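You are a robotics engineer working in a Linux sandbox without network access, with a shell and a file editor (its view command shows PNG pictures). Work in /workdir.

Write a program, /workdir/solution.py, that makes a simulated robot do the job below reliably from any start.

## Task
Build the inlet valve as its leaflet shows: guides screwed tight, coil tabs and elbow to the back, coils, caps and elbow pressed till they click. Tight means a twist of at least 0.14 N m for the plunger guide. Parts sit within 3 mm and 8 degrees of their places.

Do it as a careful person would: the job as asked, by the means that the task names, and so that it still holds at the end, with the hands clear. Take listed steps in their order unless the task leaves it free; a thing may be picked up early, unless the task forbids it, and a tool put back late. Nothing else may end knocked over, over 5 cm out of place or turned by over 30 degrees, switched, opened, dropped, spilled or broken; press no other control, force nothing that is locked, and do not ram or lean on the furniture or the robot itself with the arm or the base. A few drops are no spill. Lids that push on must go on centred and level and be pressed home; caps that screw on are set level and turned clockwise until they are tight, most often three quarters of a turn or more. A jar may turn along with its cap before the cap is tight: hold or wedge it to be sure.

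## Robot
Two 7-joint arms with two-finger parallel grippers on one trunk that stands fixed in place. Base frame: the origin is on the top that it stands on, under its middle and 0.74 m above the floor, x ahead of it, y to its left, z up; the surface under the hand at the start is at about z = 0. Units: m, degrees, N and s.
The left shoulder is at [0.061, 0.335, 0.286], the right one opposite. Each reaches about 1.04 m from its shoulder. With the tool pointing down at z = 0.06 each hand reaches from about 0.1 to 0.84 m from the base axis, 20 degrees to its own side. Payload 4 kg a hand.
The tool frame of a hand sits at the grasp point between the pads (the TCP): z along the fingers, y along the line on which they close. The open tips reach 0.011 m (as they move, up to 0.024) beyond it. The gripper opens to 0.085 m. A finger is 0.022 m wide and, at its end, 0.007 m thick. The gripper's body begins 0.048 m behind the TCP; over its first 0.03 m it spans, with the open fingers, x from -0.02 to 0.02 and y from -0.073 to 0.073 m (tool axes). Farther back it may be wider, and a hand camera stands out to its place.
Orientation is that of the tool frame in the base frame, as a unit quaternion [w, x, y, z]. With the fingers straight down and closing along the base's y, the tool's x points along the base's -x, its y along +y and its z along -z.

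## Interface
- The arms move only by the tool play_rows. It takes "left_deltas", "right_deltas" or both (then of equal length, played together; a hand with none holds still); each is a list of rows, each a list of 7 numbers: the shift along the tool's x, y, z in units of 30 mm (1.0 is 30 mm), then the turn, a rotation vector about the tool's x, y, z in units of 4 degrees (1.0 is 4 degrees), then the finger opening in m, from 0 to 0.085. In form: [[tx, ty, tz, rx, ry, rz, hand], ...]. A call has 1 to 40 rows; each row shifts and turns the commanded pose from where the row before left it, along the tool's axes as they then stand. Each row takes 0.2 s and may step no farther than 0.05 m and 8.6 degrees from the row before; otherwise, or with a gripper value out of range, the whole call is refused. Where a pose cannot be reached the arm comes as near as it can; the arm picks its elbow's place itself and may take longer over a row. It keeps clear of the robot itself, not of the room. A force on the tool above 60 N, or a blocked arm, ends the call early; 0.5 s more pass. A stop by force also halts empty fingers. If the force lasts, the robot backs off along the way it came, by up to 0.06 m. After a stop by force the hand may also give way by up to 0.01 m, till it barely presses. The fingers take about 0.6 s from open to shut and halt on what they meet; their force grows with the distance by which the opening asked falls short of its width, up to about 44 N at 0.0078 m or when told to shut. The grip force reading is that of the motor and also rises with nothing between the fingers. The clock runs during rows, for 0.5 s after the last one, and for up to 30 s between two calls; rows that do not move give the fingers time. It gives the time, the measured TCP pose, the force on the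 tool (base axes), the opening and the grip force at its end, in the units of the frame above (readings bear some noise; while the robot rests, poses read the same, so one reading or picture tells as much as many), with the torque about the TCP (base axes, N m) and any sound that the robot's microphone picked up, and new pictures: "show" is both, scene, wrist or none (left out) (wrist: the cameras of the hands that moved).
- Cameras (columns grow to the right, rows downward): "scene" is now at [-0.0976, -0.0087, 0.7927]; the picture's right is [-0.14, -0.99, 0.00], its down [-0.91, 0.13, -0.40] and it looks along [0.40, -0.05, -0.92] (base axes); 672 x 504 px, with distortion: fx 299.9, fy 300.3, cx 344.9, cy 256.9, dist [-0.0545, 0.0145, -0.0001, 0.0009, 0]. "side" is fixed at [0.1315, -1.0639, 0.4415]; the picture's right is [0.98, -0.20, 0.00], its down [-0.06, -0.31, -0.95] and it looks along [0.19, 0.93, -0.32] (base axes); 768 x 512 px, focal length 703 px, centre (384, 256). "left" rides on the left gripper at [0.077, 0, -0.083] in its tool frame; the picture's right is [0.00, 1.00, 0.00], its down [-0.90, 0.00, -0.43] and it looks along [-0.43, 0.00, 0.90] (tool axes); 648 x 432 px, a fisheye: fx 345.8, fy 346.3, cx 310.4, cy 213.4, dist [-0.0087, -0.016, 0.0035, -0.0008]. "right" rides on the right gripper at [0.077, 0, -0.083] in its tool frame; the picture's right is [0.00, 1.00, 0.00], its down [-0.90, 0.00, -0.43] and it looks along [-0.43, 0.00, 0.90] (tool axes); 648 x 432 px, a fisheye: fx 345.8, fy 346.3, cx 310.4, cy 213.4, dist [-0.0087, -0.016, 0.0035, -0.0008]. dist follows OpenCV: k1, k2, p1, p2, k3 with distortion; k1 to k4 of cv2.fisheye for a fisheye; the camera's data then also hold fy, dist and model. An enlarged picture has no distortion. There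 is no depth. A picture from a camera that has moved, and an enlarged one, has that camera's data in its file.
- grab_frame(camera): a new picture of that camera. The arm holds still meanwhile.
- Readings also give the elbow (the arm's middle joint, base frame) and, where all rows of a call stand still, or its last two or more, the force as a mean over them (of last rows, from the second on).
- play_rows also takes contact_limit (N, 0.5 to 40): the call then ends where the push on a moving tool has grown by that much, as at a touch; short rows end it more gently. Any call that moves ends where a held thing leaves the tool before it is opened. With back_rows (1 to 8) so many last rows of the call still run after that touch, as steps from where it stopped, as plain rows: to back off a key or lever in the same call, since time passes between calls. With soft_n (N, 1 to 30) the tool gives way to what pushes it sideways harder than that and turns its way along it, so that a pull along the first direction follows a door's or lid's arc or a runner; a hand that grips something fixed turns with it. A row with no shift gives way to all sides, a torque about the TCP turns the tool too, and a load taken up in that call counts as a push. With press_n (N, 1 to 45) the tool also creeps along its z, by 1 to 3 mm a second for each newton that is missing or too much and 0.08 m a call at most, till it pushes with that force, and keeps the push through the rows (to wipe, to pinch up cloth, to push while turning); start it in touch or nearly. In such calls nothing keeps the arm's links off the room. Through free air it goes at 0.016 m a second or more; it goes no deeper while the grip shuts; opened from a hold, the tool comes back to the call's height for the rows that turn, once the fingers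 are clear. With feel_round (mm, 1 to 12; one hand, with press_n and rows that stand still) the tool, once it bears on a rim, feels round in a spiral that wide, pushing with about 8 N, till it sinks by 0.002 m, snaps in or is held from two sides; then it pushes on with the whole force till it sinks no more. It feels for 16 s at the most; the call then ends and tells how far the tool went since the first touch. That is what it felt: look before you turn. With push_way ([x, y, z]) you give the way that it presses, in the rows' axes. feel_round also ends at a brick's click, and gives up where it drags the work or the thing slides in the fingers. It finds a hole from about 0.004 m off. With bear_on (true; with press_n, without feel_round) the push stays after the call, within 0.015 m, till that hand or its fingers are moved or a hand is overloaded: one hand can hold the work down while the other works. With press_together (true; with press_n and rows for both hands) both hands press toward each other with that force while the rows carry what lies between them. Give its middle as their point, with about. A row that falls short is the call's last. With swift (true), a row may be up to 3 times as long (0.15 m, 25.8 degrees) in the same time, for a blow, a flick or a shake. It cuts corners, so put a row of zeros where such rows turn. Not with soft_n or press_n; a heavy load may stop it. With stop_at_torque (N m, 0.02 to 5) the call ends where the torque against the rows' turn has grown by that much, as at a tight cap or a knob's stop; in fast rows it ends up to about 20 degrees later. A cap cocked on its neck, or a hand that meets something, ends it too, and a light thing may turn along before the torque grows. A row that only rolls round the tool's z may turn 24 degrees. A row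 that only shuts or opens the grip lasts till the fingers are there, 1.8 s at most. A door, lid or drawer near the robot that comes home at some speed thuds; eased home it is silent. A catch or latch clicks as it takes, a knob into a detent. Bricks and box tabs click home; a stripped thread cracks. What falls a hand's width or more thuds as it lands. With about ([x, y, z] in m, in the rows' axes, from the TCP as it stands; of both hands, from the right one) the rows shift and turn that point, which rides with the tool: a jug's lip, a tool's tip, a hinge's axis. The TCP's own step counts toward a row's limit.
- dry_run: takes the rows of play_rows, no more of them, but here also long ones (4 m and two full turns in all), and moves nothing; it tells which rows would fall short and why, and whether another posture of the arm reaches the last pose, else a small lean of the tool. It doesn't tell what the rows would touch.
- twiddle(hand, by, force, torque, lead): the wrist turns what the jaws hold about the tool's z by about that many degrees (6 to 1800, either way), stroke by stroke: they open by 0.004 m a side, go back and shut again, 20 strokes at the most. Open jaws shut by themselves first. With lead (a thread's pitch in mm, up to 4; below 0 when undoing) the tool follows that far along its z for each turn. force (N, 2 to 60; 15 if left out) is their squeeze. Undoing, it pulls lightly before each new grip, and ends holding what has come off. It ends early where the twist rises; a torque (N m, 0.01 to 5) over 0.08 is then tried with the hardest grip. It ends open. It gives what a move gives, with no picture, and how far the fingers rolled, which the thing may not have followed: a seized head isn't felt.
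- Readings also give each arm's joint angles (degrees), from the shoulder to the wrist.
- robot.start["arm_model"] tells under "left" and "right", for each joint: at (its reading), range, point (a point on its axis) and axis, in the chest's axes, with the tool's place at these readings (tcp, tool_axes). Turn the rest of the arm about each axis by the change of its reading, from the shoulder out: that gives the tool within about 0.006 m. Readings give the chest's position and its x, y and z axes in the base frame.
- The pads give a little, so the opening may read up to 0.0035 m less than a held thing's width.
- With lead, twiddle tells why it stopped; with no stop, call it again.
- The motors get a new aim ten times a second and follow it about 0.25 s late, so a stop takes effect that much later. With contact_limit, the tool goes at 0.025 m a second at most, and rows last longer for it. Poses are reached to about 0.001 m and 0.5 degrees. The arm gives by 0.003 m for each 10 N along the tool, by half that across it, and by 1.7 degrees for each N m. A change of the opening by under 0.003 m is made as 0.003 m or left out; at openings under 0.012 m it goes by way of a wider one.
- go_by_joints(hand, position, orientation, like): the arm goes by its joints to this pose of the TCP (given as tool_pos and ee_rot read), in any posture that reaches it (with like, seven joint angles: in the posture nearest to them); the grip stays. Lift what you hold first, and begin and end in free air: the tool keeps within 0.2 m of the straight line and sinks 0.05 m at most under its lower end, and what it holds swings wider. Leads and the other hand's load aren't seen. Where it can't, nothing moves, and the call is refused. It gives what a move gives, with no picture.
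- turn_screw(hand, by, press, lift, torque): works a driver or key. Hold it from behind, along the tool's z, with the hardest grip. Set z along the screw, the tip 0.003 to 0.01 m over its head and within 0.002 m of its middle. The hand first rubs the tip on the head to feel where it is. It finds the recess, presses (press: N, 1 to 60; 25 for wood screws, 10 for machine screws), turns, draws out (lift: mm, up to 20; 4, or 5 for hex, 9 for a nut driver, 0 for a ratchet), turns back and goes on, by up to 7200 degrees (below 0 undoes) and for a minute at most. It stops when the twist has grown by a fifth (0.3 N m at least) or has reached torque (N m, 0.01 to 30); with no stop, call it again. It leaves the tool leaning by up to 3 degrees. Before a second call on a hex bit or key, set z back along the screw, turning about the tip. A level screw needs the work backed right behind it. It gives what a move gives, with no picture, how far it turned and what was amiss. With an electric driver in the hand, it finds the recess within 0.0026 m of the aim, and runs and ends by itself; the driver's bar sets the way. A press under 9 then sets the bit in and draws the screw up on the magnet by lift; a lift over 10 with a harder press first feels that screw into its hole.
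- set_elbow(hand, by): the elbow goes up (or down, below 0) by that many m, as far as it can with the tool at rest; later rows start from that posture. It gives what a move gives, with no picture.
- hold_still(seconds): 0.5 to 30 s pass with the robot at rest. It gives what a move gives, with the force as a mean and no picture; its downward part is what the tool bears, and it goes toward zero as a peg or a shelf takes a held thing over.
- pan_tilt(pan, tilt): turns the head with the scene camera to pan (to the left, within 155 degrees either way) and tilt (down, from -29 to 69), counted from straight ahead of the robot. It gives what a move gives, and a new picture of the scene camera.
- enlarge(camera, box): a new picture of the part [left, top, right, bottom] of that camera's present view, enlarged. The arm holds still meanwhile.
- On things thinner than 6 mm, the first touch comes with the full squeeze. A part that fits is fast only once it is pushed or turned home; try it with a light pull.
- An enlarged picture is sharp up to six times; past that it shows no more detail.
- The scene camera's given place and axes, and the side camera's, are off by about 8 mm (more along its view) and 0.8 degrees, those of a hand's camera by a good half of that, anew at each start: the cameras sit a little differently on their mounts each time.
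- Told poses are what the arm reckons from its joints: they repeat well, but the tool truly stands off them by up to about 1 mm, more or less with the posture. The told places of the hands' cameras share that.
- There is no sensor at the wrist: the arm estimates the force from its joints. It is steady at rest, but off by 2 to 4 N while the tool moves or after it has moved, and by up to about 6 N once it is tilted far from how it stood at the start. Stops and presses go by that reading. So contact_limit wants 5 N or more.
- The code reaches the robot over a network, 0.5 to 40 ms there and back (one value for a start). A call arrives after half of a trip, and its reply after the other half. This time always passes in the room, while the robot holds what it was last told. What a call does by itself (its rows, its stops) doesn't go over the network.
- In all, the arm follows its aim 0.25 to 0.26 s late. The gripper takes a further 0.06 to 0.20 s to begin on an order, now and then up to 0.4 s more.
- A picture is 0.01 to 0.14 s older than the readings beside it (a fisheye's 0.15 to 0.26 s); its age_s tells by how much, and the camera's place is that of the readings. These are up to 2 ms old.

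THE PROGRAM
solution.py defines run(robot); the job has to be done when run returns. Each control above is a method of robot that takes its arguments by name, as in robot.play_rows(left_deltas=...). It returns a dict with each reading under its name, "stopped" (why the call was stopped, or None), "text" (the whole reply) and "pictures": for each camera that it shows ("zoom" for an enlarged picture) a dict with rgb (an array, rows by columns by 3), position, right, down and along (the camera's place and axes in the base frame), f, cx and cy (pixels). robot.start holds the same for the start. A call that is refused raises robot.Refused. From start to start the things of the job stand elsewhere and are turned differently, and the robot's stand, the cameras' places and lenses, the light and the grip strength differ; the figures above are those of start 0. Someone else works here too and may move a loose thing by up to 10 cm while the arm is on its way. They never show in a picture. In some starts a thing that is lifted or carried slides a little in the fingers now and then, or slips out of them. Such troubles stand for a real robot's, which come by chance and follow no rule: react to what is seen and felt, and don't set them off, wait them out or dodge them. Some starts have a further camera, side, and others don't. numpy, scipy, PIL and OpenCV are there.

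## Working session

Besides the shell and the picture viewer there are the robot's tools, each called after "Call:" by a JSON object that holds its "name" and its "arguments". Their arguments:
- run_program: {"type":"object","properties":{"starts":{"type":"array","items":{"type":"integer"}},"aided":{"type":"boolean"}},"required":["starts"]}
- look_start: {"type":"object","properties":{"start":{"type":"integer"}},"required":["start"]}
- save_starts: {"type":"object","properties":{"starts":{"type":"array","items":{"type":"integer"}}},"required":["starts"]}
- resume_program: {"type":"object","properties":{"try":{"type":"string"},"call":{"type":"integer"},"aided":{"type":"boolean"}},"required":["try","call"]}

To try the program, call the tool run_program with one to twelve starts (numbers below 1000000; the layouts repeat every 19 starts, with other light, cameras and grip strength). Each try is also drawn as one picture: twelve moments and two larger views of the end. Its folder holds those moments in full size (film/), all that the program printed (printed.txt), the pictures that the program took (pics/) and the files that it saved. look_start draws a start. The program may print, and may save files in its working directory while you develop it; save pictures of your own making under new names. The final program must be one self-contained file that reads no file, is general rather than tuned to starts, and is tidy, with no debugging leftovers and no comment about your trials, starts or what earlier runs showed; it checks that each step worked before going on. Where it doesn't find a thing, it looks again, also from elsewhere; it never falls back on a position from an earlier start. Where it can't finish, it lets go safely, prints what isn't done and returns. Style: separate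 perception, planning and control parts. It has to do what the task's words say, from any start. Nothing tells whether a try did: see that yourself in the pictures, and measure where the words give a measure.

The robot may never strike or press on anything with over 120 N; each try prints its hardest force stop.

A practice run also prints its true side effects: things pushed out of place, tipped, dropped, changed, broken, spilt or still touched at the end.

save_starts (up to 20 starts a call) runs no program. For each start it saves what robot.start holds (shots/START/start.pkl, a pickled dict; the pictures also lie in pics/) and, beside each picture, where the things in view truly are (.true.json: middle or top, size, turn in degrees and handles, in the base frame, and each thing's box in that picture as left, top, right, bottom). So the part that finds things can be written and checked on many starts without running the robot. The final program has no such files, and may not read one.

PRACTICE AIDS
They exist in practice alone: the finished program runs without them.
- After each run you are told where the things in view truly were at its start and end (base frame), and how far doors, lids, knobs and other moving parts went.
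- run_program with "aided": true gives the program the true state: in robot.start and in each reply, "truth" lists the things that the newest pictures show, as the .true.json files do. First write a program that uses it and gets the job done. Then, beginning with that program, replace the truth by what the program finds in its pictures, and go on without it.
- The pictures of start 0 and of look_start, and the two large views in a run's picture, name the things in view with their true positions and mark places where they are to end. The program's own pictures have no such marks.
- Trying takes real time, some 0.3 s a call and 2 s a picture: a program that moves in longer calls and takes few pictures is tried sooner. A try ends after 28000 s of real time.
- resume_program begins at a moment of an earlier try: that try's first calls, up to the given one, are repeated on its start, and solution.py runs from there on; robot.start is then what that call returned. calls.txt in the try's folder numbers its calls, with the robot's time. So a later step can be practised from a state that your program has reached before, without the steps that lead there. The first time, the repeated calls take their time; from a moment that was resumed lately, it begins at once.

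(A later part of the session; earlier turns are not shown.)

```bash
cd /workdir; cat src/e_kinematics.py src/f_planning.py src/f_plans.py
```

```text
# ======================================================================================
# Planning: what the arms can reach, what is in the way, and routes
# ======================================================================================

class Kinematics:
    """An arm's joints and its tool's pose. Angles count in degrees about +z and +y in turn."""

    def __init__(self, model, chest):
        move, points, axes = chest, [], []
        for at, point, axis in zip(model["at"], np.array(model["point"]), np.array(model["axis"])):
            points.append(carry(move, point))
            axes.append(move[:3, :3] @ axis)
            move = move @ shifts(point) @ turn(axis, -at) @ shifts(-point)
        tool = move @ frame(np.array(model["tool_axes"]).T, model["tcp"])
        self.signs = np.sign(np.array(axes)[:, 1:].sum(1))
        self.shoulder = np.array([*points[0][:2], points[1][2]])
        self.upper, self.fore = points[3][2] - points[1][2], points[5][2] - points[3][2]
        self.aside, self.crank = points[5][1] - points[0][1], points[2][1] - points[0][1]
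        self.hand = shifts(-points[5]) @ tool

    def pose(self, angles):
        base, lift, swivel, bend, twist, pitch, roll = np.moveaxis(angles, -1, 0)
        return (shifts(self.shoulder) @ turns("z", base) @ turns("y", lift) @ shift(y=self.crank)
                @ turns("z", swivel) @ shift(0, self.aside - self.crank, self.upper) @ turns("y", bend)
                @ shift(z=self.fore) @ turns("z", twist) @ turns("y", pitch) @ turns("z", roll) @ self.hand)

    def postures(self, poses):
        """The angles for each pose with the elbow straight up, and the wrist folded one way and the other."""
        wrists = poses @ inverse(self.hand)
        x, y, z = np.moveaxis(wrists[..., :3, 3] - self.shoulder, -1, 0)
        out = np.sqrt(np.maximum(x * x + y * y - self.aside ** 2, 1e-6))
        base = np.degrees(np.arctan2(y, x) - np.arctan2(self.aside, out))
        cosine = (out * out + z * z - self.upper ** 2 - self.fore ** 2) / (2 * self.upper * self.fore)
        bend = np.arccos(np.clip(cosine, -1, 1))
        lift = np.arctan2(out, z) - np.arctan2(self.fore * np.sin(bend), self.upper + self.fore * np.cos(bend))
        rest = turns("y", -np.degrees(lift + bend)) @ turns("z", -base) @ wrists
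        twist = np.degrees(np.arctan2(rest[..., 1, 2], rest[..., 0, 2]))
        pitch = np.degrees(np.arccos(np.clip(rest[..., 2, 2], -1, 1)))
        roll = np.degrees(np.arctan2(rest[..., 2, 1], -rest[..., 2, 0]))
        arm = [base, np.degrees(lift), 0 * base, np.degrees(bend)]
        return np.stack([np.stack(arm + [twist, pitch, roll], -1),
                         np.stack(arm + [wrapped(twist + 180), -pitch, wrapped(roll + 180)], -1)], -2)

    def off_pole(self, angles):
        """How near the arm comes to the head's pole, seen from above."""
        base, lift, _, bend = np.moveaxis(np.radians(angles[..., :4]), -1, 0)
        way = np.stack([np.cos(base), np.sin(base)], -1)
        out = np.clip(-way @ self.shoulder[:2], 0, np.abs(self.upper * np.sin(lift) + self.fore * np.sin(lift + bend)))
        return np.linalg.norm(self.shoulder[:2] + out[..., None] * way, axis=-1)

    def awkwardness(self, angles):
        """About 0 for an easy posture, 1 and more near the joints' ends, infinite beyond them."""
        base, _, _, bend, twist, pitch, roll = np.moveaxis(np.abs(angles), -1, 0)
        elbow_out = self.upper * np.sin(np.radians(angles[..., :2])).prod(-1) * np.sign(self.shoulder[1])
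        near = np.stack([ramp(base, 70, 120), ramp(bend, 132, 143), ramp(bend, 55, 15), ramp(twist, 80, 165),
                         ramp(pitch, 98, 114), ramp(roll, 130, 168), ramp(elbow_out, 0.14, 0.22),
                         ramp(self.off_pole(angles), 0.132, 0.1)])
        return np.where(near.max(0) < 1, 2 * (near ** 2).sum(0) + 0.5 * ramp(pitch, 20, 0), np.inf)

    def burdens(self, *poses):
        """For each way of folding the wrist, how awkward it is to go through a few poses in turn."""
        postures = self.postures(np.stack(poses))
        costs, jumps = self.awkwardness(postures), np.abs(np.diff(postures, axis=0)).max((0, -1), initial=0) > 90
        return np.maximum(costs[-1], np.minimum(costs.max(0) + 8 * jumps, 8))

    def strain(self, poses, headroom=60 * MM):
        """How awkward it is to come down to each pose."""
        return self.burdens(raised(poses, headroom), poses).min(-1)

    def postures_after(self, first, *poses):
        """The angles for a pose from which the arm can go on through the others, the handiest first."""
        postures = self.postures(poses[0])
        costs = np.minimum(self.burdens(*poses), 20) + np.abs(postures - first).sum(1) / 200
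        return [postures[i] for i in np.argsort(costs) if costs[i] < costs.min() + 4]

    def way(self, first, last, cleared):
        """Postures that lead from one to another in short hops, the last among them.

        The wrist's joints turn evenly, and the tool goes round the shoulder; cleared(poses) lifts it where needed.
        """
        shares = np.linspace(0, 1, 2 + int(np.abs(last - first).max() / 40))[1:-1, None]
        ends = self.pose(np.array([first, last]))[:, :3, 3] - self.shoulder
        polar = np.stack([np.hypot(ends[:, 0], ends[:, 1]), np.arctan2(ends[:, 1], ends[:, 0]), ends[:, 2]], 1)
        out, around, up = (polar[0] + shares * (polar[1] - polar[0])).T
        angles = first + shares * (last - first)
        for _ in range(10):
            poses = self.pose(angles)
            poses[:, :3, 3] = self.shoulder + np.stack([out * np.cos(around), out * np.sin(around), up], 1)
            angles[:, :4] += 0.5 * (self.postures(cleared(poses))[:, 0, :4] - angles[:, :4])
        return [*angles, last]


class Dice:
    """Small random costs, so that a choice that has failed is not simply made again."""

    def __init__(self):
        self.random = np.random.default_rng(0)
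        self.unrest = 0.0

    def __call__(self, count):
        return self.unrest * self.random.random(count)


@functools.lru_cache(maxsize=None)
def bare_hand(opening_mm):
    return Cloud(hand_shape(opening_mm)[1])


def hand_cloud(opening, load=None):
    """Points all over the hand, and over the part that it carries (a Thing in the tool frame)."""
    if load is None:
        return bare_hand(round(opening / MM))
    return Cloud(np.vstack([hand_shape(round(opening / MM))[1], carry(load.pose, load.kind.model.skin(3 * MM)[0])]))


def lean(poses):
    """How far the tool points away from straight down."""
    return angle_between(poses[..., :3, 2], -UP)


def camera_place(tool):
    return (tool @ CAMERA_ON_TOOL)[..., :3, 3]


def share_hidden(blinds, target, size, eye):
    around = target + size * np.vstack([np.eye(3), -np.eye(3)[:2], np.zeros(3)]) / 2
    return np.mean(np.any([np.zeros(len(around))] + [
        model.hides(carry(inverse(pose), around), carry(inverse(pose), eye)) for model, pose in blinds], axis=0))


def vantage(arm, bench, target, distance, slant, seen_from, dice, size=20 * MM):
    """A tool pose from which the hand camera sees the target beside the fingers, and its cost.

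    slant is the wanted angle between the line of sight and the vertical; seen_from lists the
    places of earlier views, which the new one should differ from.
    """
    spot = carry(CAMERA_ON_TOOL, distance * turn("x", 12)[:3, 2])
    own_slant = angle_between(spot - CAMERA_ON_TOOL[:3, 3], UP)
    headings, slants = (grid.ravel() for grid in np.meshgrid(range(0, 360, 15), slant + np.arange(-24, 25, 12)))
    poses = shifts(target) @ turns("z", headings) @ turns("y", own_slant - slants) @ TOOL_DOWN @ shifts(-spot)
    eyes = camera_place(poses)
    cost = arm.kinematics.strain(poses, 0) + np.abs(slants - slant) / 20 + 2 * ramp(poses[:, 0, 3], 0.14, 0.04)
    cost += angle_between(poses[:, :3, 0], arm.pose[:3, 0]) / 200 + dice(len(poses))
    for eye in seen_from:
        cost += 3 * ramp(angle_between(eyes - target, eye - target), 40, 0)
    cost[arm.cloud.clearance(poses, bench.obstacles(arm.side)) < 12 * MM] = np.inf
    tried, blinds = np.argsort(cost)[:16], bench.blinds(target, size)
    cost = cost[tried] + [3 * share_hidden(blinds, target, size, eye) for eye in eyes[tried]]
    return poses[tried[cost.argmin()]], cost.min()


def keeps_clear(cloud, poses, obstacles, room=12 * MM):
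    """Whether the hand keeps this room to each obstacle, or about as much as it has at the ends of the poses."""
    return all(gaps.min() >= min(room, gaps[0] - 1.5 * MM, gaps[-1] - 1.5 * MM)
               for gaps in (cloud.clearance(poses, [obstacle]) for obstacle in obstacles))


def routes(arm, bench, goals, floor, roundabout, leeway):
    """Free ways, as lists of postures, to a pose that is clear of a floor and leads on down through the goals.

    leeway is how far the hand may cut into the margin round the robot's own body.
    """
    kinematics, cloud, first = arm.kinematics, arm.cloud, arm.angles

    def cleared(poses):
        return shifts(np.maximum(floor - cloud.lowest(poses), 0)[..., None] * UP) @ poses

    def stops(last):
        yield [last]
        if not roundabout:
            return
        middle = (first + last) / 2
        for x, y in ((0.32, 0.05), (0.3, -0.1), (0.38, 0.2), (0.42, -0.15)):
            upright = kinematics.postures(cleared(shift(x, y * OUTWARD[arm.side]) @ TOOL_DOWN))[0]
            yield [np.array([*upright[:6], middle[6]]), last]
        yield [np.array([middle[0] / 2, -20, 0, 120, *middle[4:]]), last]

    for chain in itertools.chain(*zip(*map(stops, kinematics.postures_after(first, cleared(goals[0]), *goals)))):
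        way = [first]
        for stop in chain:
            way += kinematics.way(way[-1], stop, cleared)
        angles = np.vstack([np.linspace(a, b, 2 + int(np.abs(b - a).max() / 2)) for a, b in zip(way, way[1:])])
        poses = kinematics.pose(angles)
        if (angles[:, 3].max() < max(140, first[3], way[-1][3]) + 1
                and cloud.clearance(poses, [thing.body for thing in bench.things]).min() > 12 * MM
                and keeps_clear(cloud, poses, bench.fixtures)
                and keeps_clear(cloud, poses, [(ROBOT[arm.side], np.eye(4))], -leeway)):
            yield way[1:]


def stepped(poses, stride, swing):
    """The poses after the first, with enough more between them to keep each step small."""
    result = []
    for a, b in zip(poses, poses[1:]):
        distance, angle = apart(a, b)
        count = max(1, int(np.ceil(max(distance / stride, angle / swing))))
        result += [between(a, b, (i + 1) / count) for i in range(count)]
    return result


# The hand camera's line of sight to the pads.
SIGHT = Cloud(np.linspace(CAMERA_ON_TOOL[:3, 3], (0.02, 0, 0), 24))


@dataclasses.dataclass(eq=False)
class Plan:
    """How an arm takes a thing and where it puts it."""

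    arm: "Arm"
    thing: Thing
    grip: np.ndarray            # the tool's pose in the thing's frame
    width: float
    opening: float
    goal: np.ndarray            # the thing's pose when it is let go
    release: float
    final: bool                 # whether the goal is in the valve
    cost: float


def tightness(gap):
    """What it costs to pass something by so little."""
    return np.where(gap > 0.8 * MM, 2 * ramp(gap, 3 * MM, 0.5 * MM) ** 2, np.inf)


def room_for(poses, width, obstacles, own):
    """The best opening for a hand that comes down to each pose and shuts on a width, and what that costs."""
    def gaps(opening, chosen, heights, obstacles):
        stack = np.vstack([raised(poses[chosen], z * MM) for z in heights])
        return hand_cloud(opening).clearance(stack, obstacles, 4 * MM).reshape(len(heights), -1).min(0)

    shut = tightness(gaps(width, slice(None), [0], obstacles))
    openings, costs = np.zeros(len(poses)), np.full(len(poses), np.inf)
    for spare, penalty in ((16 * MM, 0.0), (10 * MM, 0.4), (6.5 * MM, 1.0)):
        chosen = np.flatnonzero(costs > shut + penalty)
        if len(chosen):
            cost = np.maximum(shut[chosen], tightness(gaps(width + spare, chosen, range(0, 40, 7), obstacles + own)))
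            openings[chosen[cost + penalty < costs[chosen]]] = width + spare
            costs[chosen] = np.minimum(costs[chosen], cost + penalty)
    return openings, costs + 0.7 * (SIGHT.clearance(poses, obstacles, 4 * MM) < 3 * MM)


def clears_itself(kind, grips, width):
    """Whether the pads can shut without the hand meeting any other part of the thing."""
    hand, own = hand_cloud(width + 2 * MM), [(kind.model, np.eye(4))]
    return np.minimum(hand.clearance(grips, own, MM), hand.clearance(grips @ shift(z=MM), own, MM)) > 0.3 * MM


@functools.lru_cache(maxsize=None)
def pinch_frame(hold, sign, approach):
    """The tool's axes at the middle of a hold, turned about the closing line by the approach."""
    closing = sign * np.array(hold.closing or (0, 1, 0), float)
    down = -UP if abs(closing[2]) < 0.5 else np.array([1.0, 0, 0])
    return frame(np.array([np.cross(closing, down), closing, down]).T, hold.contacts.mean(0)) @ turn("y", approach)


@functools.lru_cache(maxsize=400)
def pinches(kind, hold, sign, approach):
    """Tool poses in the part's frame that put the pads on a hold from one direction, and their costs."""
    tip = tip_reach(hold.width)
    grips = pinch_frame(hold, sign, approach) @ shifts(
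        [(x * MM, 0, depth * MM - tip) for x in range(-16, 17, 2) for depth in range(-12, 16)])
    contacts = carry(inverse(grips), hold.contacts)
    covered = (np.abs(contacts[..., 0]) < PAD_HALF_WIDTH - MM) & (np.abs(contacts[..., 2] - tip + 18 * MM) < 17.5 * MM)
    count = covered.sum(-1)
    off_centre = np.abs((contacts[..., 0] * covered).sum(-1)) / np.maximum(count, 1) / PAD_HALF_WIDTH
    costs = 4 * ramp(count, min(12, len(hold.contacts)), 2) ** 2 + ramp(count, 22, 6) + off_centre
    usable = count >= 3
    usable[usable] = clears_itself(kind, grips[usable], hold.width)
    return grips[usable], costs[usable]


@dataclasses.dataclass(eq=False)
class Destination:
    """Poses, alike but for place and heading, at which a thing may be let go; and what each costs."""

    goals: np.ndarray
    costs: np.ndarray
    most_lean: float
    final: bool


def directions(hold, pose):
    """The ways from which a hold may be taken: a spin about the thing's z axis, a side and an approach."""
    if hold.closing is not None:
        return itertools.product([0], (1, -1), range(-180, 180, 5))
    if abs(pose[2, 2]) > 0.99:
        return itertools.product(range(0, 360, 15), [1], range(-180, 180, 10))
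    spins = [uphill(pose) + flip + roll for flip in (0, 180) for roll in (-28, -14, 0, 14, 28)]
    return itertools.product(spins, [1], range(-180, 180, 5))


def finger_costs(bench, kind, pose, destination, width, grips):
    """What it costs that the fingers come near the thing on their way down, or near the valve in the end."""
    tips = np.array([(x, y, tip_reach(width)) for x in np.linspace(-1, 1, 5) * PAD_HALF_WIDTH
                     for y in (width / 2 + MM, width / 2 + 6 * MM)])
    costs = np.zeros(len(grips))
    if destination.final:
        in_valve = inverse(bench.valve.pose) @ destination.goals[0] @ grips
        costs += tightness(bench.valve.kind.model.distance(carry(in_valve, tips)).min(1))
    if abs(pose[2, 2]) < 0.99:
        edges = np.vstack([tips[[1, -1]] - back * MM * UP for back in (0, 8, 16, 24)])
        falling = inverse(pose) @ np.stack([raised(pose @ grips, z * MM) for z in range(0, 37, 6)])
        costs += 3 * ramp(kind.model.distance(carry(falling, edges)).min((0, 2)), 4 * MM, 0) ** 2
    return costs


def grasps(bench, kind, pose, destination):
    """Grips, widths and costs for each direction from which a thing can be taken and also put down.

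    Beside the best grip there is a higher one, for where the hand is short of room.
    """
    goal, found = destination.goals[0], []
    for rank, hold in enumerate(kind.holds):
        hand = hand_cloud(hold.width + 6 * MM)
        for spin, sign, approach in directions(hold, pose):
            axes = turns("z", spin) @ pinch_frame(hold, sign, approach)
            here, there = pose @ axes, goal @ axes
            slope = max(abs(here[2, 1]), abs(there[2, 1]))
            if slope > 0.5 or here[2, 2] > -0.24 or there[2, 2] > -np.cos(np.radians(destination.most_lean + 3)):
                continue
            grips, costs = pinches(kind, hold, sign, approach)
            grips = turns("z", spin) @ grips
            costs = costs + rank + 3 * slope
            for owner, tool, level in ((pose, here, kind.model.lowest(pose)), (goal, there, BOARD_TOP)):
                costs += tightness(hand.lowest(tool) + (owner @ grips)[:, 2, 3] - tool[2, 3] - level)
                costs += 0.3 * (lean(tool) > 4) + (lean(tool) / 70) ** 3
            heights = (pose @ grips)[:, 2, 3]
            for _ in range(2):
                tried = np.argsort(costs)[:min(120, np.isfinite(costs).sum())]
                if not len(tried):
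                    break
                totals = costs[tried] + finger_costs(bench, kind, pose, destination, hold.width, grips[tried])
                best = tried[totals.argmin()]
                if np.isfinite(totals.min()) and (kind.round or clears_itself(kind, grips[[best]], hold.width)[0]):
                    end_on = ramp(angle_between(camera_place(grips[best]) - kind.model.bounds[0], UP), 28, 10)
                    found.append((grips[best], hold.width, totals.min() + end_on))
                costs = np.where(heights > heights[best] + 5 * MM, costs + 0.5, np.inf)
    return [np.array(column) for column in zip(*found)] or [np.zeros((0, 4, 4)), np.zeros(0), np.zeros(0)]


def outlook(arms, bench, kind, poses, destination):
    """Roughly what it will cost to bring a thing from each of these poses on to a destination."""
    grips, widths, costs = grasps(bench, kind, poses[0], destination)
    grips, widths, costs = (column[np.argsort(costs)[:24]] for column in (grips, widths, costs))
    best = np.full(len(poses), np.inf)
    for arm in arms if len(costs) else ():
        onward = (arm.kinematics.strain(destination.goals[::5] @ grips[:, None]) + destination.costs[::5]).min(1)
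        total = costs + onward + arm.kinematics.strain(poses[:, None] @ grips)
        hand, obstacles = hand_cloud(widths[0] + 16 * MM), bench.obstacles(arm.side)
        for choice in np.argsort(total, axis=1).T[:3]:
            cost = total[np.arange(len(poses)), choice]
            better = np.flatnonzero(cost < best)
            free = hand.clearance(raised(poses[better] @ grips[choice[better]], 6 * MM), obstacles, 6 * MM) > 5 * MM
            best[better[free]] = cost[better[free]]
    return best


def plan_move(arm, bench, thing, choices, destination, dice, ceiling):
    """The best way for one arm to bring a thing to a destination for less than the ceiling, or None."""
    grips, widths, costs = choices
    picks, places = thing.pose @ grips, destination.goals @ grips[:, None]
    swing = np.abs(wrapped(heading(places @ turn("z", 90)) - heading(picks @ turn("z", 90))[:, None]))
    total = ((costs + dice(len(costs)) + arm.kinematics.strain(picks))[:, None] + arm.kinematics.strain(places)
             + destination.costs + dice(len(destination.costs)) + swing / 400 + 0.5 * arm.parked)
    obstacles, own = bench.obstacles(arm.side), [(thing.kind.model, thing.pose)]
    openings, releases = np.full(len(picks), -1.0), np.full(total.shape, -1.0)
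    for _ in range(40):
        rows, columns = np.unravel_index(np.argsort(total, axis=None)[:32], total.shape)
        if releases[rows[0], columns[0]] >= 0 or total[rows[0], columns[0]] >= ceiling:
            break
        for width in set(widths[rows]):
            fresh = np.unique(rows[(openings[rows] < 0) & (widths[rows] == width)])
            if len(fresh):
                openings[fresh], extra = room_for(picks[fresh], width, obstacles, own)
                total[fresh] += extra[:, None]
            fresh = (releases[rows, columns] < 0) & (widths[rows] == width) & (total[rows, columns] < ceiling)
            if fresh.any():
                pairs = rows[fresh], columns[fresh]
                releases[pairs], extra = room_for(places[pairs], width, obstacles, [])
                total[pairs] += extra
    total[releases < 0] = np.inf
    row, column = np.unravel_index(total.argmin(), total.shape)
    if total[row, column] >= ceiling:
        return None
    return Plan(arm, thing, grips[row], widths[row], openings[row], destination.goals[column],
                releases[row, column], destination.final, total[row, column])


def free_spots(bench, thing):
    """Roomy spots on the board, spread out, best near the thing's way to the valve; and their costs."""
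    spots = carry(bench.board, np.array([(x, y, BOARD_TOP) for x in np.arange(-0.12, 0.11, 0.02)
                                         for y in np.arange(-0.3, 0.31, 0.02)]))
    room = np.min([other.kind.model.distance(carry(inverse(other.pose), spots + 10 * MM * UP))
                   for other in bench.things], axis=0)
    costs = np.where(room > thing.radius + 5 * MM, 2 * ramp(room, 75 * MM, 25 * MM), np.inf)
    costs += np.linalg.norm(spots - thing.middle, axis=1) + np.linalg.norm(spots - bench.valve.middle, axis=1)
    chosen = []
    for index in np.argsort(costs):
        if all(np.linalg.norm(spots[index] - spots[i]) > 70 * MM for i in chosen):
            chosen.append(index)
    return spots[chosen[:10]], costs[chosen[:10]] - costs.min()


def resting_poses(thing, spots, tilt, spin):
    """Poses at each of the spots and at all headings in which a thing just touches the board."""
    pose = turn("y", tilt) @ turn("z", spin) @ shifts(-thing.kind.model.bounds[0])
    if thing.kind.round:
        pose = pose @ turn("z", 180 - uphill(thing.pose))
    poses = turns("z", range(0, 360, 20)) @ raised(pose, -thing.kind.model.lowest(pose))
    return (shifts(spots)[:, None] @ poses).reshape(-1, 4, 4)


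def plan_next(arms, bench, thing, step, dice, reluctance):
    """The best next move for a thing: into the valve, or onto the board in a handier pose; or None.

    dice(count) gives small random costs, and reluctance is what a further move is taken to cost.
    """
    kind, bench, best = thing.kind, bench.without(thing), None
    readings = [thing, dataclasses.replace(thing, pose=thing.pose @ kind.flip)] if kind.reversible else [thing]
    goals = bench.valve.pose @ step.home @ turns("z", range(0, 360, 15) if kind.round else [0])
    destinations = [Destination(goals, np.zeros(len(goals)), step.lean, True)]
    for rest in (None, *kind.rests[:2]):
        if best and best.cost < reluctance * len(destinations) + 1.5:
            break
        if rest:
            spots, costs = free_spots(bench, thing)
            settled = resting_poses(thing, spots, *rest)
            onward = np.min([outlook(arms, bench, kind, settled, later) for later in destinations], axis=0)
            costs = np.repeat(costs, len(settled) // len(spots)) + reluctance + onward
            if rest[0] == 0:
                costs += kind.unsteady
                rest = min(kind.righting, thing.tilt), 0
            destinations.append(Destination(resting_poses(thing, spots, *rest), costs, 73, False))
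        for reading in readings:
            choices = grasps(bench, kind, reading.pose, destinations[-1])
            for arm in sorted(arms, key=lambda arm: arm.parked) if len(choices[0]) else ():
                ceiling = best.cost if best else np.inf
                best = plan_move(arm, bench, reading, choices, destinations[-1], dice, ceiling) or best
    return best


def upright_pose(valve, step, height, opening, headings):
    """Tool poses that hold the finger tips on a step's axis at a height over its home."""
    return valve.pose @ step.home @ shift(z=height + tip_reach(opening)) @ turns("z", headings) @ TOOL_DOWN


def plan_upright(arms, bench, step, height, opening, dice, headings, swing):
    """The arm and the heading with most room for working on a fitted part from above.

    The bench must not hold that part. The hand has to be free to turn clockwise by the swing.
    """
    swept = np.array(headings)[:, None] - np.linspace(0, swing, 1 + int(np.ceil(abs(swing) / 15)))
    poses, options = upright_pose(bench.valve, step, height, opening, swept), []
    for arm in arms:
        obstacles = bench.obstacles(arm.side)
        gaps = hand_cloud(opening).clearance(poses.reshape(-1, 4, 4), obstacles, 8 * MM).reshape(swept.shape)
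        costs = (tightness(gaps / 2) + arm.kinematics.strain(poses)).max(1)
        costs += (0.7 * (SIGHT.clearance(poses[:, 0], obstacles, 4 * MM) < 3 * MM) + dice(len(costs))
                  + 1.5 * arm.parked + np.abs(arm.kinematics.postures(poses)[..., 0, 6]).mean(1) / 200)
        options.append((costs.min(), arm, headings[costs.argmin()]))
    cost, arm, chosen = min(options, key=lambda option: option[0])
    if not np.isfinite(cost):
        raise Setback(f"no room for the hand over the {step}")
    return arm, chosen
```

```bash
cd /workdir; cat src/g_control.py src/h_scouting.py
```

```text
# ======================================================================================
# Control: moving an arm, gripping and taking pictures
# ======================================================================================

class Arm:
    """One arm with its hand and camera. Both arms share the dict of the latest readings."""

    def __init__(self, robot, side, readings):
        self.robot, self.side, self.readings = robot, side, readings
        chest = frame(np.array(readings["chest axes"]).T, readings["chest position"])
        self.kinematics = Kinematics(robot.start["arm_model"][side], chest)
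        self.lens = robot.start["pictures"][side]
        self.mounting = np.eye(4)
        self.opening = FULL_OPENING
        self.parked = False
        self.grey = None        # the board's tone in the latest picture that showed it
        self.sounds = []
        self.held_width = 0.0
        self.load = None        # the Thing in the fingers, with its pose in the tool frame

    def call(self, control, **arguments):
        try:
            reply = getattr(self.robot, control)(**arguments)
        except self.robot.Refused as refusal:
            raise Setback(f"{control} was refused: {refusal}") from None
        self.readings.update(reply)
        if reply.get("heard"):
            self.sounds.append(str(reply["heard"]))
        return reply

    def reading(self, name):
        return np.array(self.readings[f"{self.side}_{name}"])

    @property
    def pose(self):
        return frame(Rotation.from_quat(np.roll(self.reading("ee_rot"), -1)).as_matrix(), self.reading("tool_pos"))

    @property
    def angles(self):
        return self.reading("joint angles") * self.kinematics.signs

    @property
    def gap(self):
        return self.opening if self.load is None else self.held_width

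    @property
    def cloud(self):
        return hand_cloud(self.gap, self.load)

    def rows(self, moves):
        """The argument that has this hand make steps of three shifts and a rotation vector each."""
        scale = np.repeat([30 * MM, np.radians(4)], 3)
        return {f"{self.side}_deltas": [[*map(float, move / scale), float(self.opening)] for move in moves]}

    def moves(self, poses, stride=45 * MM, swing=8):
        way = [self.pose] + stepped([self.pose, *poses], stride, swing)
        return [move_between(a, b) for a, b in zip(way, way[1:])]

    def play(self, moves, **options):
        """Plays steps until they end or a call stops."""
        for first in range(0, len(moves), 40):
            reply = self.call("play_rows", **self.rows(moves[first:first + 40]), **options)
            if reply["stopped"]:
                break
        return reply

    def follow(self, poses, stride=45 * MM, swing=8):
        return self.play(self.moves(poses, stride, swing) + [np.zeros(6)])

    def stay(self, rows, **options):
        return self.play(np.zeros((rows, 6)), **options)

    def is_at(self, pose, distance=3 * MM, angle=2.0):
        return np.all(np.less(apart(self.pose, pose), (distance, angle)))

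    def travel(self, bench, goal, *onward):
        """Goes to a pose in free air, in a posture from which the hand can go on to further ones."""
        self.parked = False
        straight = np.array([self.pose, *stepped([self.pose, goal], 5 * MM, 3)])
        if not (self.is_at(goal, 30 * MM, 20) and keeps_clear(self.cloud, straight, bench.obstacles(self.side))):
            self.cross(bench, [goal, *onward])
        stopped = not self.is_at(goal) and self.follow([goal])["stopped"]
        if stopped or not self.is_at(goal, 5 * MM, 3):
            raise Setback(f"the {self.side} arm does not reach its goal")

    def cross(self, bench, goals):
        """Goes up, no higher than it has to, and by the joints to a pose over the first goal."""
        refusals = 0
        for floor, roundabout, leeway in ((0.075, False, 3), (0.1, False, 3), (0.135, True, 3), (0.135, True, 3),
                                          (0.18, True, 3), (0.18, True, 15)):
            self.rise_over(floor)
            found = routes(self, bench, goals, floor, roundabout, leeway * MM)
            route = next(itertools.islice(found, refusals, None), None)
            if route and all(map(self.hop, route)):
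                return
            refusals += route is not None
            if roundabout:
                self.draw_back(bench)
        raise Setback(f"the {self.side} arm finds no way to its goal")

    def draw_back(self, bench):
        """Goes a little way toward the middle of the board, where there is more room to turn."""
        goal = shifts(70 * MM * unit((bench.board[:3, 3] - self.pose[:3, 3]) * (1, 1, 0))) @ self.pose
        if keeps_clear(self.cloud, np.array([self.pose, *stepped([self.pose, goal], 10 * MM, 3)]),
                       bench.obstacles(self.side), 0.0):
            self.follow([goal], 25 * MM)

    def hop(self, angles):
        """Goes to a posture by the joints, unless the robot refuses to."""
        pose = self.kinematics.pose(angles)
        try:
            reply = self.call("go_by_joints", hand=self.side, position=pose[:3, 3].tolist(),
                              orientation=np.roll(Rotation.from_matrix(pose[:3, :3]).as_quat(), 1).tolist(),
                              like=(angles * self.kinematics.signs).tolist())
        except Setback:
            return False
        if reply["stopped"]:
            raise Setback(f"the {self.side} arm was stopped on its way: {reply['stopped']}")
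        return True

    def resting_angles(self):
        return np.array([25 * OUTWARD[self.side], 0, 0, 75, 0, 100, np.clip(self.angles[6], -100, 100)])

    def park(self, bench):
        if not self.parked:
            self.travel(bench, self.kinematics.pose(self.resting_angles()))
            self.parked = True

    def settle(self, goal):
        """Makes a short move, and then good what it fell short by."""
        for near, share in ((0.3, 1.0), (0.4, 1.0), (0.5, 0.6), (0.8, 0.5), (1.0, 0.5)):
            if self.is_at(goal, near * MM, near + 0.1):
                break
            stopped = self.follow([between(self.pose, goal, share)])["stopped"]
            if stopped:
                raise Setback(f"the {self.side} hand was stopped: {stopped}")
        if not self.is_at(goal, 2.5 * MM, 2):
            raise Setback(f"the {self.side} hand fell short of its goal")

    def lower(self, goal, slowly=6 * MM):
        """Goes to a pose, the last of the way slowly, unless it touches something; tells how far above it is."""
        near = raised(goal, np.clip(self.pose[2, 3] - goal[2, 3], 0, slowly))
        self.play(self.moves([near, *stepped([near, goal], 1.5 * MM, 2)], 5 * MM, 2), contact_limit=7)
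        return self.pose[2, 3] - goal[2, 3]

    def rise(self, height):
        return self.follow([raised(self.pose, height)], 15 * MM)

    def rise_over(self, floor):
        """Lifts the hand until all of it, and its load, is over a height."""
        height = floor - self.cloud.lowest(self.pose)
        stopped = height > 3 * MM and self.follow([raised(self.pose, height)], 30 * MM)["stopped"]
        if stopped:
            raise Setback(f"the {self.side} hand was stopped on its way up: {stopped}")

    def press(self, force, rows=8, **options):
        """Pushes straight down."""
        return self.stay(rows, press_n=force, push_way=(-self.pose[2, :3]).tolist(), **options)

    def grip(self, opening):
        self.opening = float(np.clip(opening, 0, FULL_OPENING))
        self.stay(2)
        return float(self.reading("width"))

    def let_go(self, opening):
        self.load = None
        self.grip(opening)

    def picture(self, bench, target, radius):
        """An enlarged view of a ball round the target."""
        sight = carry(inverse(self.pose @ CAMERA_ON_TOOL @ self.mounting), target)
        focal, size = self.lens["f"], np.array(self.lens["rgb"].shape[1::-1])
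        middle = (self.lens["cx"], self.lens["cy"]) + focal * unit(sight[:2]) * np.radians(angle_between(sight, UP))
        half = int(np.clip(focal * np.arctan(radius / np.linalg.norm(sight)), 54, size.min() / 2 - 1))
        middle = np.clip(np.rint(middle), half, size - half).astype(int)
        reply = self.call("enlarge", camera=self.side, box=[*map(int, middle - half), *map(int, middle + half)])
        view = View(reply["pictures"]["zoom"], self.pose, self.mounting)
        view.blinds = [(hand_shape(round(self.gap / MM))[0], self.pose)]
        view.distance, tone = np.linalg.norm(sight), board_grey(view, bench)
        view.grey = self.grey = tone if tone is not None else self.grey if self.grey is not None else np.full(3, 4.5)
        return view


class Scout:
    """Takes the hand cameras where they are needed, and keeps the bench up to date."""

    def __init__(self, robot):
        readings = dict(robot.start)
        self.robot = robot
        self.arms = [Arm(robot, side, readings) for side in OUTWARD]
        self.dice = Dice()
        self.bench = None
        self.fitted = ()        # the steps whose parts are in the valve
        self.doubted = []       # those of them that the latest views did not bear out

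    def use(self, arm):
        """Parks the other arm."""
        for other in self.arms:
            if other is not arm:
                other.park(self.bench)
        return arm

    def look(self, target, distance, slant, radius, earlier=(), arms=None):
        """A view of a ball round the target, from another side than the earlier views."""
        eyes = [view.eye for view in earlier]
        options = [(arm, *vantage(arm, self.bench, target, distance, slant, eyes, self.dice))
                   for arm in arms or self.arms]
        arm, pose, cost = min(options, key=lambda option: option[2] + option[0].parked)
        if not np.isfinite(cost):
            raise Setback("no camera can be brought to look there")
        self.use(arm).travel(self.bench, pose)
        return arm.picture(self.bench, target, radius)

    def look_round(self, target, distance, slants, radius, arms=None):
        views = []
        for slant in slants:
            views.append(self.look(target, distance, slant, radius, views, arms))
        return views

    def get_bearings(self):
        """Finds the board, the valve and the loose things, and calibrates both hand cameras on the way."""
        for arm in self.arms:
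            arm.parked = arm.hop(arm.resting_angles())
        self.bench, views = Bench(self.seek_board()), []
        for arm in self.arms:
            if self.bench.valve is None:
                self.seek_valve([arm])
            valve_views = self.look_round(self.bench.valve.middle, 0.24, (15, 35, 35), 0.085, [arm])
            calibration = calibrate(valve_views, self.bench.valve)
            if calibration is None:
                raise Setback(f"the {arm.side} camera could not be calibrated")
            arm.mounting, self.bench.valve = calibration
            views += self.sweep(0, [OUTWARD[arm.side]], [arm])
        board = find_board(views, 4 * MM)
        self.bench.board = refine_board(self.bench.board if board is None else board, views)
        self.take_stock(views)
        for count in (1, 2):
            if any(self.wanting(kind) > 0 for kind in LOOSE_KINDS):
                self.take_stock(self.sweep(count))

    def seek_board(self):
        picture = self.robot.start["pictures"]["scene"]
        for pan, tilt in ((0, 66), (-20, 60), (20, 60), (0, 50)):
            board = find_board([View(picture)], 5 * MM)
            if board is not None:
                return board
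            picture = self.arms[0].call("pan_tilt", pan=pan, tilt=tilt)["pictures"]["scene"]
        raise Setback("the board is not to be seen")

    def seek_valve(self, arms=None):
        for x, y in itertools.product((-0.04, 0.04), (0, 0.18, -0.18)):
            target = carry(self.bench.board, np.array([x, y, 0.03]))
            valve = find_valve(self.look(target, 0.33, 15, 0.17, arms=arms), valve_with(self.fitted), target, 0.12)
            if valve:
                self.bench.valve = on_board(valve)
                return
        raise Setback("the valve is not to be seen")

    def sweep(self, count, sides=(1, -1), arms=None):
        """Views that cover the board and the table before it; each count looks from other places."""
        xs, ys = ((-0.16, 0.04), (0.285, 0.095)) if count == 0 else ((-0.22, -0.08, 0.07), (0.4, 0.24, 0.08))
        views = []
        for side in sides:
            for row, y in enumerate(ys[::side]):
                for x in xs[::(-1) ** row]:
                    target = carry(self.bench.board, np.array([x, side * y, 0.015]))
                    with contextlib.suppress(Setback):
                        views.append(self.look(target, 0.34 if count == 0 else 0.28, (15, 35, 10)[count % 3],
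                                               0.15 if count == 0 else 0.12, arms=arms))
        return views

    def wanting(self, kind):
        """How many more of a kind the leaflet needs than are known."""
        needed = sum(step.kind is kind and step not in self.fitted for step in LEAFLET)
        return needed - sum(thing.kind is kind for thing in self.bench.loose)

    def note(self, things):
        """Puts things on the bench in place of any that were thought to be there."""
        for thing in sorted(things, key=lambda thing: -thing.merit):
            replaced = [other for other in self.bench.loose if other.clashes(thing)]
            if thing.sure or all(other.kind is thing.kind or other.merit < thing.merit for other in replaced):
                self.bench.loose = self.bench.without(*replaced).loose + [thing]

    def take_stock(self, views):
        """Notes what is plain in the views, and looks closely at what might be a missing part."""
        seen = best_of([thing for view in views for thing in glimpse(view, self.bench)])
        self.note([thing for thing in seen if thing.sure])
        hints = sorted((thing for thing in seen if not thing.sure), key=lambda thing: -thing.support * thing.share)
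        for hint in hints:
            if any(self.wanting(kind) > 0 for kind in LOOSE_KINDS if kind.colour == hint.kind.colour):
                if not any(hint.clashes(thing) for thing in self.bench.loose):
                    with contextlib.suppress(Setback):
                        self.inspect(hint)

    def inspect(self, doubted):
        """Looks closely at the place of a thing, which has to show up anew, and returns what is there."""
        views, bench = self.look_round(doubted.middle, 0.2, (25, 35), 0.07), self.bench.without(doubted)
        exposed = [thing for thing in bench.loose if all(
            share_shown(view.behind(*self.bench.blinds(thing.middle, thing.radius)), thing) > 0.9 for view in views)]
        found = study(views, bench, [doubted, *exposed])
        self.bench = bench.without(*(thing for thing in exposed if not any(map(thing.clashes, found))))
        self.note(best_of(thing for thing in found if thing.borne_out))
        return [thing for thing in found if thing in self.bench.loose]

    def search(self, kind, near, count):
        """Looks for a missing part: first round a place, then everywhere."""
        if near is not None:
            self.take_stock(self.look_round(np.array([*near[:2], 0.02]), 0.3, (15, 30), 0.15))
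        if not any(thing.kind is kind for thing in self.bench.loose):
            views = self.sweep(count)
            if count > 1:
                self.bench.loose = [thing for thing in self.bench.loose if thing.sure and thing.kind.colour != kind.colour]
            self.take_stock(views)

    def track_valve(self, *views):
        """Notes where the valve is; returns the views, shifted so that they agree on that."""
        found = [follow_valve(self.bench.valve, view) for view in views]
        if not all(found) or apart(found[0].pose, found[-1].pose)[0] > 4 * MM:
            raise Setback("the valve is not where it was")
        pose = between(found[0].pose, found[-1].pose, 0.5)
        self.bench.valve = dataclasses.replace(found[0], pose=pose)
        return [view.moved(pose @ inverse(valve.pose)) for view, valve in zip(views, found)]

    def view_valve(self, target):
        """Two views of a spot on the valve (in its frame), which is sought anew if it has moved."""
        with contextlib.suppress(Setback):
            return self.track_valve(*self.look_round(carry(self.bench.valve.pose, target), 0.2, (30, 35), 0.08))
        self.seek_valve()
        return self.track_valve(*self.look_round(carry(self.bench.valve.pose, target), 0.22, (20, 30), 0.09))

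    def review(self, step):
        """How the part of a step sits in the valve, or None if it is not there. Other parts may come into doubt."""
        views = self.view_valve(step.home[:3, 3] * (1, 0.6, 1) + step.kind.height / 2 * UP)
        valve, others = self.bench.valve, self.others(step)
        part = seated_part(step, valve, others, views)
        self.set_fitted([*others, step] if part else others)
        self.doubted = [other for other in others if not other.fastening and not covered(other, self.fitted)
                        and seems_gone(other, valve, self.others(other), views)]
        return part and Misfit.of(step, valve, part.pose)

    def set_fitted(self, steps):
        self.fitted = tuple(step for step in LEAFLET if step in steps)
        self.bench.valve.kind = valve_with(self.fitted)

    def others(self, step):
        return tuple(other for other in self.fitted if other is not step)

    def heard_click(self):
        return any("snap" in sound or "click" in sound for arm in self.arms for sound in arm.sounds)

    def forget_sounds(self):
        for arm in self.arms:
            arm.sounds.clear()
```

```bash
cd /workdir; cat src/i_handling.py src/j_job.py
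```

```text
class Fitter:
    """Takes parts, puts them down, sets them in and fastens them. Each method checks its own work."""

    def __init__(self, scout):
        self.scout = scout
        self.last_place = None  # where a part was last handled

    @property
    def bench(self):
        return self.scout.bench

    def take(self, plan, original):
        arm, thing = self.scout.use(plan.arm), plan.thing
        self.last_place = thing.middle
        tool = thing.pose @ plan.grip
        top = carry(thing.pose, np.vstack(thing.kind.model.lattices))[:, 2].max()
        height = max(top + 8 * MM - hand_cloud(plan.opening).lowest(tool), 25 * MM)
        arm.grip(plan.opening)
        arm.travel(self.bench, raised(tool, height), tool)
        view = arm.picture(self.bench, thing.middle, thing.radius + 20 * MM)
        view = view.behind(*self.bench.blinds(thing.middle, thing.radius))
        seen = fit_thing(thing, [view], (3, 2, 1), SLIDING)
        if seen.support < max(0.22, 0.5 * thing.support) or np.linalg.norm(seen.middle - thing.middle) > 4 * MM:
            raise Setback(f"the {thing.kind.name} is not where it was")
        tool = seen.pose @ plan.grip
        arm.settle(raised(tool, height))
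        if arm.lower(tool) > 2.5 * MM:
            raise Setback(f"the hand met something on its way down to the {thing.kind.name}")
        short = move_between(arm.pose, tool)[:3] * (1, 0, 1)
        width = arm.grip(plan.width - (5.5 * MM if thing.kind.delicate else 9 * MM))
        self.bench.loose.remove(original)
        if not -4.5 * MM < width - plan.width < 1.5 * MM:
            arm.let_go(plan.opening)
            raise Setback(f"the fingers did not shut well on the {thing.kind.name}")
        arm.load, arm.held_width = Thing(thing.kind, shifts(short) @ inverse(plan.grip)), plan.width
        if arm.rise(height)["stopped"]:
            raise Setback(f"the {thing.kind.name} did not come up")

    def track_load(self, arm, view):
        load = follow_load(arm.load, view)
        if load is None:
            raise Setback(f"the {arm.load.kind.name} cannot be made out in the fingers")
        arm.load = load

    def hover(self, plan, goal_for, height, sight):
        """Brings the load over its goal, as pictures show both; returns the tool pose for the goal.

        goal_for() is the load's goal by the latest knowledge, and sight(view) adds to that.
        """
        arm = plan.arm
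        tool = goal_for() @ inverse(arm.load.pose)
        for _ in range(4):
            arm.travel(self.bench, raised(tool, height), tool)
            middle = carry(arm.pose, arm.load.middle)
            view = arm.picture(self.bench, middle - height / 2 * UP, 45 * MM + height / 3)
            self.track_load(arm, view)
            sight(view.behind((arm.load.kind.model, arm.pose @ arm.load.pose)))
            tool = goal_for() @ inverse(arm.load.pose)
            if hand_cloud(plan.width).clearance(tool[None], self.bench.obstacles(arm.side))[0] < -1.5 * MM:
                raise Setback(f"the {arm.load.kind.name} has slid too far in the fingers")
            if arm.is_at(raised(tool, height), 3 * MM, 3):
                arm.settle(raised(tool, height))
                return tool
        raise Setback(f"the {arm.load.kind.name} does not keep still in the fingers")

    def put_down(self, plan):
        arm, kind = plan.arm, plan.thing.kind
        resting = Thing(kind, plan.goal)

        def check_spot(view):
            for thing in glimpse(view, self.bench):
                if thing.sure and np.linalg.norm(thing.middle - resting.middle) < thing.radius + resting.radius + 0.01:
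                    self.scout.note([thing])
                    raise Setback(f"something lies where the {kind.name} was to go")

        tool = self.hover(plan, lambda: plan.goal, 25 * MM, check_spot)
        self.last_place = resting.middle
        if arm.lower(raised(tool, -0.5 * MM)) > 9 * MM:
            raise Setback(f"the {kind.name} met something on its way down")
        arm.let_go(plan.release)
        arm.rise(2 * resting.radius)
        self.bench.loose.append(resting)

    def set_in(self, plan, step):
        arm, spun = plan.arm, inverse(self.bench.valve.pose) @ plan.goal
        self.last_place = plan.goal[:3, 3]
        self.scout.forget_sounds()
        for _ in range(3):
            tool = self.hover(plan, lambda: self.bench.valve.pose @ spun, step.clear + 8 * MM,
                              self.scout.track_valve)
            arm.lower(raised(tool, -1 * MM), step.entry + 4 * MM)
            if arm.pose[2, 3] - tool[2, 3] > step.proud:
                arm.press(9, 4, feel_round=3)
            if self.scout.heard_click() or self.sits_in(arm, step):
                arm.let_go(plan.release)
                arm.rise(step.kind.height + 5 * MM)
                return
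            arm.rise(tool[2, 3] + step.clear + 8 * MM - arm.pose[2, 3])
        raise Setback(f"the {step} does not go in")

    def sits_in(self, arm, step):
        """Whether the part, still in the fingers, is in its place as far as it goes with a light push."""
        view = arm.picture(self.bench, carry(arm.pose, arm.load.middle), 50 * MM)
        self.scout.track_valve(view.behind((step.kind.model, arm.pose @ arm.load.pose)))
        self.track_load(arm, view.behind(self.bench.valve.body))
        return Misfit.glimpsed(step, self.bench.valve, arm.pose @ arm.load.pose, view.eye).engaged(step)

    def reach_over(self, step, height, opening, swing=0, headings=range(0, 360, 5)):
        """Brings upright fingers over a fitted part; returns the arm and its pose with the tips at that height."""
        valve = dataclasses.replace(self.bench.valve, kind=valve_with(self.scout.others(step)))
        arm, chosen = plan_upright(self.scout.arms, dataclasses.replace(self.bench, valve=valve), step, height, opening,
                                   self.scout.dice, headings, swing)
        above = step.kind.height + step.proud + 13 * MM - height
        self.scout.use(arm).grip(opening)
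        arm.travel(self.bench, raised(upright_pose(valve, step, height, opening, chosen), above))
        self.scout.track_valve(arm.picture(self.bench, carry(valve.pose, step.home[:3, 3]), 60 * MM))
        tool = upright_pose(self.bench.valve, step, height, opening, chosen)
        arm.settle(raised(tool, above))
        return arm, tool

    def straddle(self, step, *where, **how):
        """Brings upright fingers down on both sides of a fitted part."""
        arm, tool = self.reach_over(step, *where, **how)
        if arm.lower(tool) > 3 * MM:
            raise Setback(f"the fingers met the {step} on their way down")
        return arm, tool

    def turn_true(self, step, misfit):
        """Takes the part by its sides where it sits, and turns it to face the back."""
        width = step.kind.side_width
        arm, tool = self.straddle(step, step.kind.height + misfit.height - 15 * MM, width + 12 * MM,
                                  swing=misfit.turned, headings=(misfit.turned, misfit.turned + 180))
        arm.grip(width - 5 * MM)
        arm.play(arm.moves([arm.pose @ turn("z", misfit.turned)], swing=3) + [np.zeros(6)])
        arm.grip(width + 12 * MM)
        arm.rise(35 * MM)

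    def press(self, step, forces):
        """Presses on the part's top with the finger tips, ever harder, until it clicks."""
        arm, tool = self.reach_over(step, step.kind.height, step.kind.press_opening)
        highest = step.proud + (4 * MM if step.fastening else 8 * MM)
        if arm.lower(raised(tool, -1 * MM), highest) > highest:
            raise Setback(f"the fingers met the {step} too high up")
        for force in forces:
            arm.press(min(force, 45))
            if force > 45:
                arm.follow([raised(arm.pose, (45 - force) * ARM_GIVE)], MM)
            if self.scout.heard_click():
                break
        arm.rise(30 * MM)

    def screw_home(self, step):
        """Spins the guide down by its stem."""
        stem = step.kind.holds[0].width
        arm, tool = self.straddle(step, 34 * MM, stem + 9 * MM, swing=200)
        arm.grip(stem - 3 * MM)
        arm.play(np.tile([0, 0, 0, 0, 0, np.radians(7.5)], (12, 1)), press_n=6, stop_at_torque=0.3)
        for _ in range(5):
            reply = arm.call("twiddle", hand=arm.side, by=1260, force=20, torque=0.15, lead=THREAD_PITCH / MM)
            arm.opening = float(arm.reading("width"))
            if reply["stopped"] and abs(reply["fingers rolled"]) < 200 or arm.pose[2, 3] < tool[2, 3] - 8 * MM:
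                break
        arm.grip(stem + 12 * MM)
        arm.rise(40 * MM)

    def tighten(self, step):
        """Turns the guide by its nut until the twist, read as the fingers let go, is well over what is asked."""
        nut = step.kind.holds[1].width
        arm, tool = self.straddle(step, 7.5 * MM, nut + 8 * MM, swing=20)
        proofs = 0
        for start, stroke in ((0, 20), (4, 12), (10, 8), (2, 16), (7, 12), (12, 6)) * 2:
            arm.settle(tool @ turn("z", start))
            arm.grip(nut - 5.5 * MM)
            arm.play(np.tile([0, 0, 0, 0, 0, np.radians(2)], (stroke // 2, 1)))
            held = arm.reading("wrist_torque")[2]
            arm.grip(nut + 8 * MM)
            proofs += held - arm.reading("wrist_torque")[2] > 1.7 * TIGHT
            if proofs == 3:
                break
        arm.rise(60 * MM)
        if proofs < 3:
            raise Setback(f"the {step} is not tight")

    def clear_hands(self):
        """After a setback: lifts the hands, and lays what they hold on the board."""
        for arm in self.scout.arms:
            if not arm.load and arm.opening > 5 * MM and arm.reading("grasp_force") > 1.5:
                arm.grip(arm.opening + 14 * MM)     # something is wedged between the fingers
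            if not arm.parked:
                arm.rise(np.clip(0.12 - arm.cloud.lowest(arm.pose), 0, 70 * MM))
            if arm.load:
                self.last_place = carry(arm.pose, arm.load.middle)
                if arm.reading("grasp_force") > 8:
                    self.lay_aside(arm)
                arm.let_go(arm.held_width + 16 * MM)
                arm.rise(np.clip(0.1 - arm.cloud.lowest(arm.pose), 0, 70 * MM))

    def lay_aside(self, arm):
        spots, costs = free_spots(self.bench, Thing(arm.load.kind, arm.pose @ arm.load.pose))
        poses = (shifts(spots + 0.09 * UP)[:, None] @ turns("z", range(0, 360, 30)) @ TOOL_DOWN).reshape(-1, 4, 4)
        costs = np.repeat(costs, 12) + arm.kinematics.strain(poses) + self.scout.dice(len(poses))
        costs[arm.cloud.clearance(raised(poses, -40 * MM), self.bench.obstacles(arm.side)[1:]) < 5 * MM] += 10
        arm.travel(self.bench, poses[costs.argmin()])
        arm.lower(raised(arm.pose, BOARD_TOP + 2 * MM - hand_cloud(arm.gap).lowest(arm.pose)), 45 * MM)
        self.last_place = arm.pose[:3, 3]


# ======================================================================================
# The job: the leaflet's steps in their order, each checked before the next
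# ======================================================================================

class Job:
    ATTEMPTS = 8

    def __init__(self, robot):
        self.scout = Scout(robot)
        self.fitter = Fitter(self.scout)
        self.begun, self.done = set(), set()

    def persist(self, action, *arguments):
        """Repeats an action after each setback, with the hands cleared in between."""
        for attempt in range(self.ATTEMPTS):
            self.scout.dice.unrest = min(0.6 * attempt, 2.0)
            try:
                if attempt and self.scout.bench:
                    self.fitter.clear_hands()
                return action(attempt, *arguments)
            except Setback as setback:
                print(f"Setback: {setback}.")
        raise Setback("too many setbacks")

    def run(self):
        self.persist(lambda attempt: self.scout.get_bearings())
        for step in LEAFLET + [step for step in LEAFLET if not covered(step, LEAFLET)]:
            self.persist(self.do, step)
            for doubted in self.scout.doubted:
                self.persist(self.do, doubted)

    def do(self, attempt, step):
        """Does what a step still needs."""
        scout, fitter = self.scout, self.fitter
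        misfit = scout.review(step) if step in self.begun else None
        if step in self.done:
            if misfit and misfit.at_home:
                return
            if not attempt:
                raise Setback(f"the {step} seems to have left its home")
            self.done.remove(step)
            scout.forget_sounds()
        if step not in scout.fitted:
            self.bring(step, attempt)
            scout.set_fitted([*scout.fitted, step])
        elif not step.fastening and not misfit.at_home:
            fitter.press(step, (8, 15))
        if not step.kind.round:
            self.align(step)
        if step.fastening == "click":
            fitter.press(step, (18, 30, 45, 55))
            if not scout.heard_click() and attempt < 2:
                raise Setback(f"the {step} did not click")
        elif step.fastening == "screw":
            fitter.screw_home(step)
            fitter.tighten(step)
        misfit = scout.review(step)
        if not misfit or not misfit.at_home:
            raise Setback(f"the {step} is not at home")
        self.done.add(step)

    def align(self, step):
        for _ in range(4):
            misfit = self.scout.review(step)
            if misfit is None:
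                raise Setback(f"the {step} is not in its place")
            if abs(misfit.turned) < 3:
                return
            self.fitter.turn_true(step, misfit)
        raise Setback(f"the {step} does not come to face the back")

    def bring(self, step, attempt):
        """Finds a part, moves it until it is handy, and sets it in."""
        scout, fitter = self.scout, self.fitter
        for moves in range(5):
            thing = self.find(step, attempt)
            plan = plan_next(scout.arms, scout.bench, thing, step, scout.dice, 2 + moves)
            if plan is None:
                raise Setback(f"there is no way to take the {thing.kind.name}")
            fitter.take(plan, thing)
            if plan.final:
                self.begun.add(step)
                return fitter.set_in(plan, step)
            fitter.put_down(plan)
        raise Setback(f"the {step.kind.name} cannot be made handy")

    def find(self, step, attempt):
        """A part for the step, freshly seen from close by."""
        scout, kind = self.scout, step.kind
        near = self.fitter.last_place
        for count in range(4):
            known = [thing for thing in scout.bench.loose if thing.kind is kind]
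            if known:
                thing = known[-1 - attempt % len(known)]
                near = thing.middle
                found = [other for other in scout.inspect(thing) if other.kind is kind]
                if found:
                    return min(found, key=lambda other: np.linalg.norm(other.middle - near))
            scout.search(kind, near, count)
        raise Setback(f"no {kind.name} is to be seen")

    def withdraw(self, attempt):
        self.fitter.clear_hands()
        self.scout.use(None)

    def finish(self):
        with contextlib.suppress(Setback):
            if self.scout.bench:
                self.persist(self.withdraw)
        missing = [str(step) for step in LEAFLET if step not in self.done]
        print("Not done: " + ", ".join(missing) if missing else "The valve is built.")


def run(robot):
    job = Job(robot)
    try:
        job.run()
    except Setback as setback:
        print(f"Giving up: {setback}.")
    finally:
        job.finish()
```

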